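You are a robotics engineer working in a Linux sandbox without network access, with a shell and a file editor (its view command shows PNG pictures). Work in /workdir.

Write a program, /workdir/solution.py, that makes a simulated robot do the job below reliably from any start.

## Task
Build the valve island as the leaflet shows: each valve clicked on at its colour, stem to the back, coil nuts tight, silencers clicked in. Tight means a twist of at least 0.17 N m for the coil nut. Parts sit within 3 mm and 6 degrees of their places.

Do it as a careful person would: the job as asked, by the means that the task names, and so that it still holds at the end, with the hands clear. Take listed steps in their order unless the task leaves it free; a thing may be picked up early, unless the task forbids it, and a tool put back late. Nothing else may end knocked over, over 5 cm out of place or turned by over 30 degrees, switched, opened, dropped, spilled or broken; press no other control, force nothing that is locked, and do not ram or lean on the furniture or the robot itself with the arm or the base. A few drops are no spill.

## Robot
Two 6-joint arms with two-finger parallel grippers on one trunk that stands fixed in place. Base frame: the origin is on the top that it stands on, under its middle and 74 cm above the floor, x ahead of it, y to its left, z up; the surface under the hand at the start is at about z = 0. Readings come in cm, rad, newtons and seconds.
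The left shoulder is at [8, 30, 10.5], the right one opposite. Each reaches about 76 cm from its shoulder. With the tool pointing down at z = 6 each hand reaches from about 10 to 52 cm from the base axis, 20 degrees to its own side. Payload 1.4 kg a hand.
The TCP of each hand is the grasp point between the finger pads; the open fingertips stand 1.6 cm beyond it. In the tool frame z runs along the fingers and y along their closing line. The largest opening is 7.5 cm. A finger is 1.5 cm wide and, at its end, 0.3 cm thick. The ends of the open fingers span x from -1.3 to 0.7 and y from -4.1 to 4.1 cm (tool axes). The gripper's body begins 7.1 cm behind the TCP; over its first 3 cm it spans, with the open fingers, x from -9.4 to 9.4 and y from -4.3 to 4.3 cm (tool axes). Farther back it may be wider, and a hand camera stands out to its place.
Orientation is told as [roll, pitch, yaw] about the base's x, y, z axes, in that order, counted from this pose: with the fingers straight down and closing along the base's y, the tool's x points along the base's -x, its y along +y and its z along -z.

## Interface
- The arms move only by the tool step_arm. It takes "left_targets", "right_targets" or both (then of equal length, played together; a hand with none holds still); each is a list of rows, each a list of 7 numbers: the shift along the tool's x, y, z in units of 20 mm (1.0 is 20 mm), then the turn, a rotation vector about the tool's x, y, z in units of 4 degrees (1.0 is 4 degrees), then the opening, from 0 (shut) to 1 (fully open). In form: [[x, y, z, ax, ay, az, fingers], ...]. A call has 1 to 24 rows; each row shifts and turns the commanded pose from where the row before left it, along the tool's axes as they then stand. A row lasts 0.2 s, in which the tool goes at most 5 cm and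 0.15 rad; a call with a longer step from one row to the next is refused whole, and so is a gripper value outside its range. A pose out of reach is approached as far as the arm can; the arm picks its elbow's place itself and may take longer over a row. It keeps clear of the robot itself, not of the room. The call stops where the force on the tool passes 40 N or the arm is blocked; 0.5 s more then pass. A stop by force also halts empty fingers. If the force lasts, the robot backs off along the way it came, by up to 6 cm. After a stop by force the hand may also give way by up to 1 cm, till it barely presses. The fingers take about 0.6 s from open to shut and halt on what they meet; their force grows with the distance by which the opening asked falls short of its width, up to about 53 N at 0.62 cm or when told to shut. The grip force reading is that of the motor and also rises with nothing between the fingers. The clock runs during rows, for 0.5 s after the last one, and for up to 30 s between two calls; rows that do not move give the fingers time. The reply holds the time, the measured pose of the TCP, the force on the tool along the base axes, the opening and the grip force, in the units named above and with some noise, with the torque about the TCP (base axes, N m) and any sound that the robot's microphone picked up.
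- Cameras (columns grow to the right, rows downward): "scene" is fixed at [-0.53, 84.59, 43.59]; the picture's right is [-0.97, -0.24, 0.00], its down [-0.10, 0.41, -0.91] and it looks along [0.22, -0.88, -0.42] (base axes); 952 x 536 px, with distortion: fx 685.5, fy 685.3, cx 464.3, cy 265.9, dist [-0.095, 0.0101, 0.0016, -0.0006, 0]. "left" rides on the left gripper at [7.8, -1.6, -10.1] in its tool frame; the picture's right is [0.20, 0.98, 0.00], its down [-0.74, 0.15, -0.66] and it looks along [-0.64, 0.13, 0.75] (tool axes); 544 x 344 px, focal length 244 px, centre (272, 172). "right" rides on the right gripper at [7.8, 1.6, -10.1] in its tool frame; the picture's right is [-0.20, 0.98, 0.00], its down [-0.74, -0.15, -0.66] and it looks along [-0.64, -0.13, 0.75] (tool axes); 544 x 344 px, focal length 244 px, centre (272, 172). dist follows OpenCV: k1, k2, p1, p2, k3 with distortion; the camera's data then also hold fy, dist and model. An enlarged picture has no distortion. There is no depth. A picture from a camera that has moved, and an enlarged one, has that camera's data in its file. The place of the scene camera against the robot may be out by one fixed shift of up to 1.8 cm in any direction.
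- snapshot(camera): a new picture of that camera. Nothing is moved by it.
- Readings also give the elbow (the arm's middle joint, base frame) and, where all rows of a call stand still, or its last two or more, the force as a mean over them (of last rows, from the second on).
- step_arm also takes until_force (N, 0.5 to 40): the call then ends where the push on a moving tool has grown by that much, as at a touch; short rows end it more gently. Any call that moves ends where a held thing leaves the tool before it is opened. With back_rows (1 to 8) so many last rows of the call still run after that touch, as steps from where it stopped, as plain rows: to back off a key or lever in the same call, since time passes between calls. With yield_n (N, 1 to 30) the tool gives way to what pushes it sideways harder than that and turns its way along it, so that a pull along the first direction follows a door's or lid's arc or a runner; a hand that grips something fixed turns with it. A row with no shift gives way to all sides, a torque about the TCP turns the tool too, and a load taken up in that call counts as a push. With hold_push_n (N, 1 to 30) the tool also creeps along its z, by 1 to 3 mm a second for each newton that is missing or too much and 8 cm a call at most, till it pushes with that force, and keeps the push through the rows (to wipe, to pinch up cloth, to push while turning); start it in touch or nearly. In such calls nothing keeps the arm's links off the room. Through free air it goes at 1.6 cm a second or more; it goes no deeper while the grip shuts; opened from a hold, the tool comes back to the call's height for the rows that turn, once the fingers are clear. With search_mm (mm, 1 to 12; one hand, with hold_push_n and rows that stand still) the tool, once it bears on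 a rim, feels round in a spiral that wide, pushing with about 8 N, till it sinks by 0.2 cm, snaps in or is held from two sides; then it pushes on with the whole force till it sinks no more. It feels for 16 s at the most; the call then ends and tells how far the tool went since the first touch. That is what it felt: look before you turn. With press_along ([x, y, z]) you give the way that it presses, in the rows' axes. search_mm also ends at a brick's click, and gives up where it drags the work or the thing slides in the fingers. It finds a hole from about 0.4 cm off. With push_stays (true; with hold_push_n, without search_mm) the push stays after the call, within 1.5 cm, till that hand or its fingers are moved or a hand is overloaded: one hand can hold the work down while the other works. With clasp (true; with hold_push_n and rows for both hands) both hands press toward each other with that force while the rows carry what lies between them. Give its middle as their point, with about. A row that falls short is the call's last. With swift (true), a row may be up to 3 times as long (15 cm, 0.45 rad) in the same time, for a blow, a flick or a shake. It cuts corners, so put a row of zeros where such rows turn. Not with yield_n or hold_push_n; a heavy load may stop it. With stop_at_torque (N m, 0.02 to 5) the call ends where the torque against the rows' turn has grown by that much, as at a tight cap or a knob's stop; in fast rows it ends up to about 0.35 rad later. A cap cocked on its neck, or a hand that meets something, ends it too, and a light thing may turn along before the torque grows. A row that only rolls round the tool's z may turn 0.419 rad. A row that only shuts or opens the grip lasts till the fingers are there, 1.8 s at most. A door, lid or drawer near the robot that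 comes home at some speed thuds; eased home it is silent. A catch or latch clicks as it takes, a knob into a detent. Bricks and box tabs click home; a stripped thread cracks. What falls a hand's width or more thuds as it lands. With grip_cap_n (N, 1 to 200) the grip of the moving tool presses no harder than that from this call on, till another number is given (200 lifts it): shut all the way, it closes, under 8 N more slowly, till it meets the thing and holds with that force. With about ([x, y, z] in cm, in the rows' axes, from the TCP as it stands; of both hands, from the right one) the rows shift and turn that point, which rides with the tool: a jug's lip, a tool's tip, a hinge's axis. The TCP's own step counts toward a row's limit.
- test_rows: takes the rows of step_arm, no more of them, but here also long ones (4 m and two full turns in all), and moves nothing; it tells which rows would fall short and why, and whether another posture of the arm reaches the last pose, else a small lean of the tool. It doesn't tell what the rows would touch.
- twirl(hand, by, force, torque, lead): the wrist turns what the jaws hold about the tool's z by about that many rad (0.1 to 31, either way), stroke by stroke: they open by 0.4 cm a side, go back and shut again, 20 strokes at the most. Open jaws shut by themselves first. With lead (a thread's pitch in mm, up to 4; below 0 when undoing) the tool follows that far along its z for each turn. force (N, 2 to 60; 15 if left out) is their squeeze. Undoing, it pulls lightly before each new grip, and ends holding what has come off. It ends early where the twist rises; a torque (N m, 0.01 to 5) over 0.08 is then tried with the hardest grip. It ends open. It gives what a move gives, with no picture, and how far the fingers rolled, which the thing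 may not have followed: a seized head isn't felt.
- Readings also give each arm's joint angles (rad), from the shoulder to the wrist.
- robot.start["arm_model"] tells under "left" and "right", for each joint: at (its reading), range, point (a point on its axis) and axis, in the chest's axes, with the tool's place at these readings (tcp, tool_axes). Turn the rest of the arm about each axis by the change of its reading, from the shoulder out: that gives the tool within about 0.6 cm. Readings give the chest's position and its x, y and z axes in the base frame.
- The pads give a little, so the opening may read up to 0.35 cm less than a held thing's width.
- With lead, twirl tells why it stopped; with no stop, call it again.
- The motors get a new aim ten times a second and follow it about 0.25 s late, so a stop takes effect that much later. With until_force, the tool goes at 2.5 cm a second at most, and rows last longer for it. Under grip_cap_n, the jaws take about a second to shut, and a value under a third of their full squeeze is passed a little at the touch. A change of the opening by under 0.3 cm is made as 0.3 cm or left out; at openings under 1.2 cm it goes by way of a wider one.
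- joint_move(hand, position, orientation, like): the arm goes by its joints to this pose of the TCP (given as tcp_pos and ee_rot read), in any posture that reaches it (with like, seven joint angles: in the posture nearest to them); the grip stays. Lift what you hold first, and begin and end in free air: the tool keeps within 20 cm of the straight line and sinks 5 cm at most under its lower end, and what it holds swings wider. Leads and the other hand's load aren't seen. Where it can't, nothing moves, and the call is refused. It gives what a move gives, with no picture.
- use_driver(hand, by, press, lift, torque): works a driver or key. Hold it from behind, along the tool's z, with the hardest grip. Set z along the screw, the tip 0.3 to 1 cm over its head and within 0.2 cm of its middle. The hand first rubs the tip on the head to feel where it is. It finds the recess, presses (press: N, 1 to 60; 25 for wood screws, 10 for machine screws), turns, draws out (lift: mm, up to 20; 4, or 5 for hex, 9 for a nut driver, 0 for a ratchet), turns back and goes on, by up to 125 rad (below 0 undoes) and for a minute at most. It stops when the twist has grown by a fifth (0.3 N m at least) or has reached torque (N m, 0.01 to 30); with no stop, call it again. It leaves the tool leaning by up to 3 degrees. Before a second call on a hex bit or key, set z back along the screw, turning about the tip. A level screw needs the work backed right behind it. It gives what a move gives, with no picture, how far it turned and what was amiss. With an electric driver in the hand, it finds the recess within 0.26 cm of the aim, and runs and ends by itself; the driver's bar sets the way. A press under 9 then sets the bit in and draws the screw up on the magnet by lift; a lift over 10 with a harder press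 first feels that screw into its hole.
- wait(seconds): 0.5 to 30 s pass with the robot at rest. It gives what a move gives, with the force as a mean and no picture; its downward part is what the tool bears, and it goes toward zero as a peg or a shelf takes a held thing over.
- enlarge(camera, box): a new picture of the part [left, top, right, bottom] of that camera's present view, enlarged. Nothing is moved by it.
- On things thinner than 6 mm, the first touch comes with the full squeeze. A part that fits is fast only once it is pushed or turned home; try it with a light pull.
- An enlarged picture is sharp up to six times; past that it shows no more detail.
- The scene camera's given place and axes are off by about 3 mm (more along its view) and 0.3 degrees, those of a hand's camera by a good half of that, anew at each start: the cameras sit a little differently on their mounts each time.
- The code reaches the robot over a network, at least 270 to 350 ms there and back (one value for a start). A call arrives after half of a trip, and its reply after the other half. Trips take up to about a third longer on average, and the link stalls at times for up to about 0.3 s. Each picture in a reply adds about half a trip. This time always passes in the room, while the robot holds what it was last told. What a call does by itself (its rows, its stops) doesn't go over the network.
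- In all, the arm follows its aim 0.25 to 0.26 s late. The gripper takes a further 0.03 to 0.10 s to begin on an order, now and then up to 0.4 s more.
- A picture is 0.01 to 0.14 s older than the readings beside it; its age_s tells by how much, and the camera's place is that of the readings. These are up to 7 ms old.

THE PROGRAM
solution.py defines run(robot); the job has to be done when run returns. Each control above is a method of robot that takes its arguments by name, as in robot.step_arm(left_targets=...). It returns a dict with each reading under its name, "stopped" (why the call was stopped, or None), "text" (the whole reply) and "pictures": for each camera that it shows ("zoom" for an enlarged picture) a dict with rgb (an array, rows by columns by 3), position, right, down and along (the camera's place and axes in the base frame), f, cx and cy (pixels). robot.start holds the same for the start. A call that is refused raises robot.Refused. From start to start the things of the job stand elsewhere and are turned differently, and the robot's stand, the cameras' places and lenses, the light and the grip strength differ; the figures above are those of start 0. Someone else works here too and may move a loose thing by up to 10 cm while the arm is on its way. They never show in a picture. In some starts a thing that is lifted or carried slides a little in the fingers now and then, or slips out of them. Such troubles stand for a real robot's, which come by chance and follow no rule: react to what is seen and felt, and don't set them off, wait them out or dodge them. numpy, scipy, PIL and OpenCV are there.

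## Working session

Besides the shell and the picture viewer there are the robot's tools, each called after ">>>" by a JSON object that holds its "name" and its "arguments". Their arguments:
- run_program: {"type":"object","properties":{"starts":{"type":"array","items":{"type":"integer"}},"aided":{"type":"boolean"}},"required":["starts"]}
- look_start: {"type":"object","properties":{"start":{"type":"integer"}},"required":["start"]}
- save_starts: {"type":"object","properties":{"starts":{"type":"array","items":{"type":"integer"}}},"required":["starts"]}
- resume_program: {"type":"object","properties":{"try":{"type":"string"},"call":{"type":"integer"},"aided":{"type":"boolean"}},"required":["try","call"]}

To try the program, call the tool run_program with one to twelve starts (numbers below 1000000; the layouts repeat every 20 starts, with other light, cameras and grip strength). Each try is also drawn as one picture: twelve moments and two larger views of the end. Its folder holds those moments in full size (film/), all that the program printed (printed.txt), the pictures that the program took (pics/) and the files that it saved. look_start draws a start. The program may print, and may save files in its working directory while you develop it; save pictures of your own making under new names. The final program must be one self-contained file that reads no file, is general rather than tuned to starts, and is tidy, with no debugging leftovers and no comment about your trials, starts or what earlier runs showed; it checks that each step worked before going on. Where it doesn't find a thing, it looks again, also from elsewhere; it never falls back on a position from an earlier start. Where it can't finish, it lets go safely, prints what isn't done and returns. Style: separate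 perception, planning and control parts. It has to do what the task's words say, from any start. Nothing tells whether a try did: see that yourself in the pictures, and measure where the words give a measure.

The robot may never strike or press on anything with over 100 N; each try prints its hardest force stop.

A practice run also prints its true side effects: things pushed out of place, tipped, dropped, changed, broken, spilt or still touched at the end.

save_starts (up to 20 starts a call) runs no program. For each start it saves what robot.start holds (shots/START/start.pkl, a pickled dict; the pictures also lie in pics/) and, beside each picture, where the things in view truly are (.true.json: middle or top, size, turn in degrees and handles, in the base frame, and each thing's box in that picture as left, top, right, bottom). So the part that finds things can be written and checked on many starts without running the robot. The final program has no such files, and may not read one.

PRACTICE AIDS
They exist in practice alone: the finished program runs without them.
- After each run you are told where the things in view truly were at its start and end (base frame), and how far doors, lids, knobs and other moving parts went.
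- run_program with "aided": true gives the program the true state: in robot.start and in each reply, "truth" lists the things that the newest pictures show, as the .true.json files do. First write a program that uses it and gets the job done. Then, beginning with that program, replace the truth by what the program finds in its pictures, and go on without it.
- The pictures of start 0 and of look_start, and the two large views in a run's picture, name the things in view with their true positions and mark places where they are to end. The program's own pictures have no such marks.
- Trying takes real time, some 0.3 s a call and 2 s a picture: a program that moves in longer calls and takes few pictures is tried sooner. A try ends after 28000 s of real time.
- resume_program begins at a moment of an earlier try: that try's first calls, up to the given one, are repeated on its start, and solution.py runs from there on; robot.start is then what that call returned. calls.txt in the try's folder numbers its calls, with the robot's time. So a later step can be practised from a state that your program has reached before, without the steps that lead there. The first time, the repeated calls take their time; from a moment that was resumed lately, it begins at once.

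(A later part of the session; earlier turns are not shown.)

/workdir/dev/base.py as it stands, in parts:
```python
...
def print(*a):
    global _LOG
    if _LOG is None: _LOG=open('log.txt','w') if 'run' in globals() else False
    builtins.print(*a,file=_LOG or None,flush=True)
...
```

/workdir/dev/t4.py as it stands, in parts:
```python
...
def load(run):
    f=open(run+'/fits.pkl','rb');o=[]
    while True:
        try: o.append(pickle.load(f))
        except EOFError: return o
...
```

```bash
cd /workdir/dev; grep " settle " ../runs/047_start29/log.txt | cut -c1-175 | head -14; cat > h10.py <<'P'
import pickle,glob,sys,numpy as np
np.set_printoptions(linewidth=220,precision=0,suppress=True)
for run in sys.argv[1:]:
  for d in sorted(glob.glob('/workdir/runs/'+run)):
    print(d[-11:])
    for h in ('left','right'):
        o=[]
        for n in ['survey']+['p%d'%i for i in (3,6,9,10,11,12,14)]:
            try: c=pickle.load(open(d+'/state_%s.pkl'%n,'rb'))
            except Exception: continue
            o.append('%s:%s'%(n[:3],' '.join('%d'%v for v in c['arms'][h]['fr']['state'][:4,0]*1000)))
        print('   ',h[0],' | '.join(o))
P
python h10.py '041*'; sed -n 40,110p ../src/a_geometry.py
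```

```text
[1606 c712 p104]     settle [-0.    0.2   0.26] [ 717.  327. 1506. 1348. 1546. 1938.] fr [[2.0, 17.0, -30.0, 9.0, 7.0, -1.0], [5.0, 11.0, 8.0, 7.0, 7.0, 13.0]]
[1685 c771 p112]     settle [-0.01  0.07  0.21] [  938.   336.  1501.  1345.  1547. -1894.] fr [[-3.0, 34.0, -38.0, 13.0, 5.0, 0.0], [3.0, 15.0, 7.0, 7.0, 10.0, 14.0]]
[1728 c794 p117]     settle [-0.08 -0.1  -0.2 ] [1251.  862.  910. 1410. 1540. 1525.] fr [[-3.0, 48.0, -51.0, 34.0, -0.0, -6.0], [3.0, 18.0, 23.0, 15.0, 8.0, 10.0]]
[1733 c797 p117]     settle [-0.35 -0.81 -0.03] [1251.  865. 1016. 1301. 1540. 1525.] fr [[-3.0, 48.0, -51.0, 12.0, -0.0, -4.0], [3.0, 18.0, 22.0, 25.0, 8.0, 10.0]]
[1753 c809 p119]     settle [-0.09 -0.1  -0.19] [ 657.  379. 1409. 1379. 1545.  393.] fr [[1.0, 33.0, -51.0, 31.0, -3.0, 1.0], [3.0, 28.0, 19.0, 20.0, 7.0, 12.0]]
[1758 c813 p120]     settle [-0.04 -0.01 -0.04] [ 657.  382. 1405. 1384. 1545.  395.] fr [[0.0, 27.0, -49.0, 31.0, -3.0, 1.0], [3.0, 17.0, 16.0, 20.0, 7.0, 12.0]]
[1796 c829 p123]     settle [-0.07  0.08  0.07] [  836.   172.  1688.  1317.  1540. -1900.] fr [[2.0, 23.0, -38.0, 20.0, 7.0, -1.0], [3.0, 18.0, 19.0, 23.0, 8.0, 10.0]]
[1821 c835 p123]     settle [-0.03 -0.15  0.09] [  836.   172.  1690.  1315.  1540. -1900.] fr [[4.0, 29.0, -46.0, 25.0, 7.0, -3.0], [3.0, 17.0, 17.0, 22.0, 8.0, 11.0]]
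[1847 c841 p123]     settle [-0.03 -0.04  0.09] [  836.   172.  1693.  1312.  1540. -1900.] fr [[2.0, 29.0, -47.0, 23.0, 3.0, -1.0], [3.0, 17.0, 17.0, 22.0, 7.0, 10.0]]
[1873 c847 p123]     settle [-0.05  0.06  0.07] [  836.   172.  1695.  1310.  1540. -1900.] fr [[0.0, 31.0, -51.0, 28.0, 2.0, -3.0], [4.0, 16.0, 16.0, 21.0, 7.0, 10.0]]
[1898 c853 p123]     settle [-0.24 -0.12  0.04] [  836.   172.  1697.  1307.  1540. -1900.] fr [[-2.0, 40.0, -51.0, 33.0, 3.0, -8.0], [4.0, 14.0, 13.0, 20.0, 7.0, 12.0]]
[1935 c866 p123]     settle [-0.31 -0.54 -0.44] [  836.   173.  1700.  1305.  1540. -1900.] fr [[-3.0, 44.0, -51.0, 35.0, 3.0, -6.0], [4.0, 16.0, 14.0, 19.0, 7.0, 11.0]]
[1968 c877 p123]     settle [-0.28 -0.59 -0.58] [  836.   173.  1702.  1302.  1540. -1900.] fr [[-4.0, 46.0, -51.0, 39.0, -3.0, -6.0], [3.0, 16.0, 17.0, 18.0, 6.0, 11.0]]
[1990 c892 p125]     settle [-0.4  -0.27 -0.29] [  834.   172.  1701.  1304.  1542. -1895.] fr [[-6.0, 44.0, -51.0, 28.0, -1.0, -6.0], [4.0, 16.0, 10.0, 21.0, 8.0, 11.0]]
/041_start1
    l sur:-1 2 -10 4 | p3:-1 -2 -6 3 | p6:3 -9 -9 13 | p9:1 -5 -10 17 | p10:-12 -1 -6 9 | p11:1 -3 -7 18 | p12:7 -5 -6 22 | p14:-4 -20 -9 24
    r sur:0 4 -9 0 | p3:0 4 -9 0 | p6:0 4 -9 0 | p9:0 4 -9 0 | p10:0 4 -9 0 | p11:0 4 -9 0 | p12:0 4 -9 0 | p14:0 4 -6 5
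041_start11
    l sur:0 1 0 1 | p3:-2 -2 0 2 | p6:-7 1 4 -5 | p9:-7 1 4 -5 | p10:6 -12 13 -3 | p11:-6 -9 8 -5 | p12:-6 -9 8 -5 | p14:-8 -9 10 11
    r sur:1 0 -1 2 | p3:2 0 -1 0 | p6:3 -3 -13 4 | p9:0 3 -15 10 | p10:3 -5 -1 5 | p11:5 3 -31 19 | p12:15 14 -36 22 | p14:15 0 -23 31
041_start21
    l sur:-2 2 0 2 | p3:4 2 -7 -1 | p6:0 2 -8 -2 | p9:2 3 -3 -4 | p10:3 -3 10 -26 | p11:3 1 24 -35 | p12:2 -2 7 -12 | p14:4 9 -1 -10
    r sur:-1 2 -11 -2 | p3:-1 2 -11 -2 | p6:-1 2 -11 -2 | p9:-1 2 -11 -2 | p10:-1 2 -11 -2 | p11:-1 2 -11 -2 | p12:-1 2 -11 -2 | p14:-1 2 -11 -2
041_start23
    l sur:0 2 -12 6 | p3:0 -1 -3 1 | p6:0 -15 3 -1 | p9:-3 5 1 -6 | p10:2 -1 -2 1 | p11:0 3 -14 1 | p12:5 0 -9 10 | p14:15 -12 -5 -2
    r sur:1 0 -2 -3 | p3:1 0 -2 -3 | p6:5 5 -11 -1 | p9:-1 -8 -1 -3 | p10:1 8 0 1 | p11:1 8 0 1 | p12:-1 -10 16 -11 | p14:-12 5 14 -13
041_start25
    l sur:-2 0 -5 0 | p3:-1 -1 -2 0 | p6:4 2 -6 0 | p9:4 2 -6 0 | p10:0 -3 -4 5 | p11:0 1 2 1 | p12:0 1 2 1 | p14:7 -14 9 -10
    r sur:-5 0 -4 6 | p3:-3 8 -11 9 | p6:2 -4 -2 7 | p9:4 -10 -3 10 | p10:2 -10 10 3 | p11:-8 12 -10 9 | p12:0 15 -16 12 | p14:14 13 -27 20
041_start28
    l sur:-2 3 -12 7 | p3:2 -2 -1 4 | p6:1 -7 -9 1 | p9:-2 0 0 7 | p10:-2 -3 -12 16 | p11:4 -1 -33 27 | p12:8 12 -51 42 | p14:15 -43 -4 25
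    r sur:-3 6 -2 0 | p3:-3 6 -2 0 | p6:-3 6 -2 0 | p9:-4 -14 -11 10 | p10:-2 13 -15 12 | p11:-2 13 -15 12 | p12:-2 13 -15 12 | p14:-9 22 -17 13
041_start29
    l sur:1 4 -8 3 | p3:0 8 -13 1 | p6:-15 -4 -32 17 | p9:-14 5 -25 12 | p10:-15 16 -28 14 | p11:0 14 -7 5
    r sur:1 -1 4 -6 | p3:6 -5 3 -1 | p6:5 3 2 1 | p9:0 1 0 -1 | p10:0 1 0 -1 | p11:0 17 -35 10
041_start30
    l sur:-3 2 -3 3 | p3:0 -5 9 -4 | p6:2 -10 0 2 | p9:-2 -2 -5 4 | p10:15 -9 -27 15 | p11:12 0 -32 18 | p12:3 -3 -33 19 | p14:-1 -6 -19 7
    r sur:0 0 -8 -3 | p3:0 0 -8 -3 | p6:-1 -4 -5 4 | p9:-3 -7 -11 2 | p10:-1 3 -3 -5 | p11:-1 3 -3 -5 | p12:-1 3 -3 -5 | p14:0 0 -4 9
041_start32
    l sur:-1 1 -9 0 | p3:-3 9 -5 5 | p6:0 -2 -12 -2 | p9:0 -2 -12 -2 | p10:-2 -6 3 0 | p11:0 6 13 -12 | p12:2 -9 24 -14 | p14:2 -9 24 -14
    r sur:2 3 -2 -7 | p3:2 -6 4 -4 | p6:0 -11 6 -2 | p9:3 -11 14 -10 | p10:1 2 9 -11 | p11:8 -3 22 -18 | p12:0 -2 26 -21 | p14:-5 7 7 -18
041_start35
    l sur:-3 2 0 2 | p3:0 -2 -1 0 | p6:-3 0 -3 7 | p9:3 -12 1 6 | p10:1 -27 5 18 | p11:3 -31 27 12 | p12:15 -22 28 4 | p14:15 -26 14 13
    r sur:0 7 -5 1 | p3:0 7 -5 1 | p6:1 -11 2 2 | p9:-4 -8 -6 6 | p10:-4 -8 -6 6 | p11:-4 -8 -6 6 | p12:-4 -8 -6 6 | p14:-1 3 -12 9
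041_start36
    l sur:-3 -1 0 -1 | p3:0 -4 2 -5 | p6:-1 -19 20 -8 | p9:-12 0 16 -18 | p10:-10 -9 25 -20 | p11:-7 -8 29 -26 | p12:-10 -14 46 -34 | p14:-15 3 24 -33
    r sur:-1 2 0 -2 | p3:-1 2 0 -2 | p6:-3 -7 0 -4 | p9:0 -4 4 -6 | p10:-3 2 4 -2 | p11:-3 2 4 -2 | p12:-3 2 4 -2 | p14:0 -1 16 -12
/041_start5
    l sur:-2 -9 5 -3 | p3:0 -1 -2 -5 | p6:-3 -5 6 -6 | p9:-3 -5 6 -6 | p10:-4 -5 10 -2 | p11:-7 -3 8 0 | p12:-7 -3 8 0 | p14:3 -11 4 0
    r sur:1 -4 5 -2 | p3:0 3 -3 -3 | p6:1 -3 -10 6 | p9:0 1 -9 5 | p10:-7 -8 13 1 | p11:-2 -10 9 3 | p12:-10 -7 5 5 | p14:-11 3 0 -4

def rotvec(R):
    axis = np.array([R[2, 1] - R[1, 2], R[0, 2] - R[2, 0], R[1, 0] - R[0, 1]]) / 2
    sine, cosine = np.linalg.norm(axis), (R[0, 0] + R[1, 1] + R[2, 2] - 1) / 2
    if cosine < -0.999:
        return cv2.Rodrigues(np.ascontiguousarray(R))[0].ravel()
    return axis * (math.atan2(sine, cosine) / sine if sine > 1e-9 else 1.0)


def aligning(a, b):
    """The least rotation that takes direction a to direction b."""
    axis = np.cross(a, b)
    return rotation(unit(axis) * math.atan2(np.linalg.norm(axis), a @ b))


def angle_between(a, b):
    return math.atan2(np.linalg.norm(np.cross(a, b)), a @ b)


def frame(p=(0, 0, 0), R=None):
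    T = np.eye(4)
    T[:3, 3] = p
    if R is not None:
        T[:3, :3] = R
    return T


def turned(vector):
    return frame(R=rotation(vector))


def shifted(T, shift):
    return frame(T[:3, 3] + shift, T[:3, :3])


def inverse(T):
    return frame(-T[:3, :3].T @ T[:3, 3], T[:3, :3].T)


def moved(T, points):
    return np.asarray(points) @ T[:3, :3].T + T[:3, 3]


def from_step(step):
    """A pose from three shifts and a rotation vector."""
    return frame(step[:3], rotation(step[3:]))


def to_step(T):
    return np.r_[T[:3, 3], rotvec(T[:3, :3])]


def between(A, B, share):
    turn = rotvec(A[:3, :3].T @ B[:3, :3])
    return frame(A[:3, 3] + share * (B[:3, 3] - A[:3, 3]), A[:3, :3] @ rotation(share * turn))


def separation(A, B):
    """Distance and angle between two poses."""
    step = to_step(inverse(A) @ B)
    return np.linalg.norm(step[:3]), np.linalg.norm(step[3:])


def skew(v):
    return np.array([[0, -v[2], v[1]], [v[2], 0, -v[0]], [-v[1], v[0], 0]])


def adjoint(T):
    """Carries a small step from the frame T to its parent frame."""
    R = T[:3, :3]
    return np.block([[R, skew(T[:3, 3]) @ R], [np.zeros((3, 3)), R]])
```

```bash
cd /workdir; ls; ls src dev; wc -l src/*; cat src/h_control.py
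```

```text
__pycache__
dev
layouts.txt
pics
runs
shots
solution.py
src
start0
v
dev:
a.py
base.py
build.sh
c1.py
cache.py
d1.py
d5.py
d6.py
e1.py
e10.py
e11.py
e12.py
e13.py
e14.py
e15.py
e16.py
e17.py
e2.py
e3.py
e4.py
e5.py
e6.py
e7.py
e8.py
e9.py
e_settle.py
e_stair.py
e_survey.py
final_fallback.py
g1.py
h1.py
h10.py
h2.py
h3.py
h4.py
h5.py
h6.py
h7.py
h8.py
h9.py
k1.pkl
k1.py
k2.py
k3.py
lib.py
logp.py
m.sh
m1.py
m2.py
mont.py
p1.py
p2.py
plot.py
q1.py
q2.py
q3.py
q4.py
r1.py
rb.sh
reach.py
rp.py
s1.py
s2.py
s3.py
s4.py
s5.py
s6.py
s7.py
s8.py
st.py
sub.py
sum.sh
t.py
t1.py
t2.py
t3.py
t4.py
t5.py
t6.py
t7.py
tune.py
why.py

src:
a_geometry.py
b_models.py
c_vision.py
d_detect.py
e_scene.py
f_kinematics.py
g_planning.py
h_control.py
i_skills.py
j_fitting.py
k_job.py
   297 src/a_geometry.py
   146 src/b_models.py
   246 src/c_vision.py
   211 src/d_detect.py
   318 src/e_scene.py
   192 src/f_kinematics.py
   446 src/g_planning.py
   204 src/h_control.py
   278 src/i_skills.py
   350 src/j_fitting.py
   108 src/k_job.py
  2796 total


# ======================================================================================
# Control: moving an arm whose joints are soft and have friction
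# ======================================================================================

LET_GO = 1.5


class Trouble(Exception):
    """A step did not go as planned."""


class Friction:
    """How far each joint's aim leads it at rest: a bias, plus a band in the direction that it last moved."""

    BANDS = np.array([0.005, 0.016, 0.017, 0.018, 0.011, 0.013])

    def __init__(self):
        self.state = np.c_[np.zeros(6), self.BANDS]
        self.covariance = np.array([np.diag([0.3 * b, 0.3 * b]) ** 2 for b in self.BANDS])

    def lead(self, sides):
        return self.state[:, 0] + sides * self.state[:, 1]

    def side(self, lead):
        return np.clip((lead - self.state[:, 0]) / self.state[:, 1], -1, 1)

    def learn(self, lead, sides, sliding, travel):
        for j, band in enumerate(self.BANDS):
            change = min(travel, 0.5) + 0.01
            P = self.covariance[j] + change * np.diag([0.4 * band, 0.2 * band]) ** 2
            row = np.array([1, sides[j]])
            miss = lead[j] - row @ self.state[j]
            if abs(sides[j]) == 1 and (sliding[j] or miss * sides[j] > 0):
                gain = P @ row / (row @ P @ row + 0.0007 ** 2)
                self.state[j] += gain * miss
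                P = P - np.outer(gain, row @ P)
            self.state[j] = np.clip(self.state[j], (-3 * band, 0.4 * band), (3 * band, 2 * band))
            self.covariance[j] = P


class Arm:
    """One arm. Postures are readings of the joints; poses are true poses, as far as they are known."""

    def __init__(self, robot, hand, calibration):
        self.robot, self.hand, self.calibration = robot, hand, calibration
        self.chain, self.friction = calibration.chains[hand], Friction()
        self.opening, self.clicked, self.in_step = FULL_OPENING, False, True
        self.aim, self.trim = read_pose(robot.start, hand), np.eye(4)
        self._read(robot.start)

    def _read(self, reply):
        self.reply = reply
        self.q = self.chain.backward(read_pose(reply, self.hand))
        self.width, self.twist = reply[self.hand + "_width"], reply[self.hand + "_torque"][2]
        self.clicked = self.clicked or "snap" in reply["text"] or "click" in reply["text"]

    @property
    def pose(self):
        return self.trim @ self.calibration.tool(self.hand, self.q)

    def posture(self, T):
        return self.calibration.leaning_posture(self.hand, inverse(self.trim) @ T)

    def trim_by(self, shot):
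        """Takes the tool's pose from a shot, for as long as the hand stays near."""
        self.trim = shot.tool @ inverse(self.calibration.tool(self.hand, shot.q))

    def _rows(self, aims, opening):
        """The rows that lead from the commanded pose through others."""
        steps = [to_step(inverse(before) @ after) for before, after in zip([self.aim, *aims], aims)]
        return {self.hand + "_targets": [
            [*(step[:3] / 2).tolist(), *(step[3:] / (4 * DEG)).tolist(), opening / FULL_OPENING] for step in steps]}

    def _play(self, aims, **options):
        """Plays commanded poses, one row each."""
        for first in range(0, len(aims), 24):
            part = aims[first:first + 24]
            reply = self.robot.step_arm(**self._rows(part, self.opening), **options)
            self._read(reply)
            self.aim = part[-1]
            if reply["stopped"] or "out of reach" in reply["text"]:
                self.aim, self.in_step = self.chain.forward(self.q), False
                if "would meet" in reply["text"]:
                    self.chain.barred.append(self.q)
                raise Trouble("the %s arm was stopped: %s" % (self.hand, reply["stopped"] or "out of reach"))

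    def _test(self, aims):
        """Asks the robot whether commanded poses keep clear of itself, also once a grip is opened; notes any that does not."""
        aims = aims[::-1][::len(aims) // 24 + 1][::-1]
        rows = self._rows(aims, self.opening or min(FULL_OPENING, self.width + LET_GO))
        short = re.search(r"row (\d+): the arm would meet", self.robot.test_rows(**rows)["text"])
        if short:
            self.chain.barred.append(self.chain.backward(aims[int(short[1]) - 1]))
            raise Trouble("the %s arm would meet the robot" % self.hand)

    def get_in_step(self):
        """Makes the commanded pose known again, after a stop has changed it. The hand must be in free air."""
        if not self.in_step:
            position, orientation, like = (self.reply[self.hand + name] for name in ("_tcp_pos", "_ee_rot", "_joint angles"))
            aim = read_pose(self.reply, self.hand)
            try:
                self._read(self.robot.joint_move(hand=self.hand, position=position, orientation=orientation, like=like))
            except self.robot.Refused:
                return
            self.aim, self.in_step = aim, True

    def _aims(self, postures):
        """Commanded poses for joint aims, with no step longer than a row may be."""
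        aims = [self.aim]
        for T in self.chain.forward(np.clip(postures, self.chain.limits[:, 0] + 0.003, self.chain.limits[:, 1] - 0.003)):
            distance, angle = separation(aims[-1], T)
            count = int(max(distance / 4.6, angle / 0.14)) + 1
            aims += [between(aims[-1], T, k / count) for k in range(1, count + 1)]
        return aims[1:]

    def follow(self, path, speed, rest=0, free=True, test=False):
        """Goes through postures at a speed in cm a row, with the aims leading by the joints' friction.

        Rest is a number of still rows at the end; free tells that the hand touches nothing; test has the way tried first.
        """
        start, lead = self.q, self.chain.backward(self.aim) - self.q
        path = eased(self.chain, np.vstack([start, path]), speed)
        sides, anchor, aims = 0.7 * self.friction.side(lead), start, []
        for q in path:
            moving = np.abs(q - anchor) > 0.0006
            sides, anchor = np.where(moving, np.sign(q - anchor), sides), np.where(moving, q, anchor)
            aims.append(q + self.friction.lead(sides))
        aims = self._aims(np.array(aims))
        if test:
            self._test(aims)
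        self._play(aims + aims[-1:] * rest)
        if free and self.in_step:
            travel = np.abs(np.diff(np.vstack([start, path]), axis=0)).sum(0)
            sliding = ((self.q - start) * sides > 0.001) | (travel > 0.1)
            self.friction.learn(self.chain.backward(self.aim) - self.q, sides, sliding, travel.max())

    def line(self, T, speed=1.5, **options):
        """Goes straight to a pose."""
        start = self.pose
        self.follow(self.posture([between(start, T, s) for s in np.linspace(0, 1, 7)[1:]]), speed, **options)

    def hop(self, shift):
        """Goes a short way in a single row, which can lead out of a posture that the robot does not allow."""
        aims = [shifted(self.aim, shift)] * 2
        self._test(aims)
        self._play(aims)

    def settle(self, T, within, tries, vertical=0.3, worst=0.45):
        """Works the tool to a pose that is near, in pulses that just overcome the joints' friction.

        A miss in height counts by the share that vertical gives; one beyond the worst is trouble.
        """
        friction = copy.deepcopy(self.friction)
        for pulses_left in range(tries, -1, -1):
            start, error, way = self.q, self.posture(T) - self.q, T[:3, 3] - self.pose[:3, 3]
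            miss = np.linalg.norm(way * (1, 1, vertical))
            if not pulses_left or miss < within and np.abs(error[3:]).max() < 0.012:
                break
            slope = self.chain.slope(start, np.zeros(3))
            error[3:] *= np.abs(error[3:]) > 0.008
            error[:3] = np.linalg.solve(slope[:3].T, way - error[3:] @ slope[3:])
            error[:3] *= np.abs(error[:3]) * np.linalg.norm(slope[:3], axis=1) > 0.02
            sides = np.sign(error)
            aims = self._aims(start + np.array([0.7 * error + self.friction.lead(sides)] * 3 + [error + self.friction.lead(0)]))
            self._play(aims)
            self.friction.learn(self.chain.backward(aims[-2]) - self.q, sides, (self.q - start) * sides > 0.001, 0.03)
        if miss > within: log("    unsettled", way, tries, self.q)  #dev
        if np.linalg.norm(way) > 0.3:
            self.friction = friction
        if miss > worst:
            raise Trouble("the %s hand does not get to its place" % self.hand)

    def press(self, T, force, point, rows=4):
        """Aims at a pose, and beyond it so far that a point of the tool presses with a force."""
        q = self.posture(T)
        push = self.chain.wind_up(q, force, point)
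        aim = q + push + self.friction.lead(np.clip(push / 0.005, -1, 1))
        aims = self._aims(np.linspace(self.chain.backward(self.aim), aim, rows + 1)[1:])
        self._play(aims + aims[-1:])

    def relax(self):
        """Lets the joints' aims rest where the joints are."""
        aims = np.linspace(self.chain.backward(self.aim), self.q + self.friction.lead(0), 4)[1:]
        self._play(self._aims(aims))

    def fingers(self, opening, force=None):
        self.opening = float(np.clip(opening, 0, FULL_OPENING))
        options = {} if force is None else {"grip_cap_n": force}
        self._play([self.aim] * 2, **options)


def eased(chain, path, speed):
    """Postures along a path, one a row, that start and end gently."""
    share = np.linspace(0, len(path) - 1, 8 * len(path))
    fine = np.array([np.interp(share, np.arange(len(path)), column) for column in path.T]).T
    steps = np.maximum(np.linalg.norm(np.diff(chain.forward(fine)[:, :3, 3], axis=0), axis=1),
                       25 * np.linalg.norm(np.diff(fine, axis=0), axis=1))
    along = np.r_[0, np.cumsum(steps + 1e-9)]
    count = int(along[-1] / speed) + min(4, 1 + int(2 * along[-1] / speed))
    pace = np.minimum(np.minimum(np.arange(count) + 1.5, count - np.arange(count)), 4)
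    marks = np.cumsum(pace) / pace.sum() * along[-1]
    return np.array([np.interp(marks, along, column) for column in fine.T]).T
```

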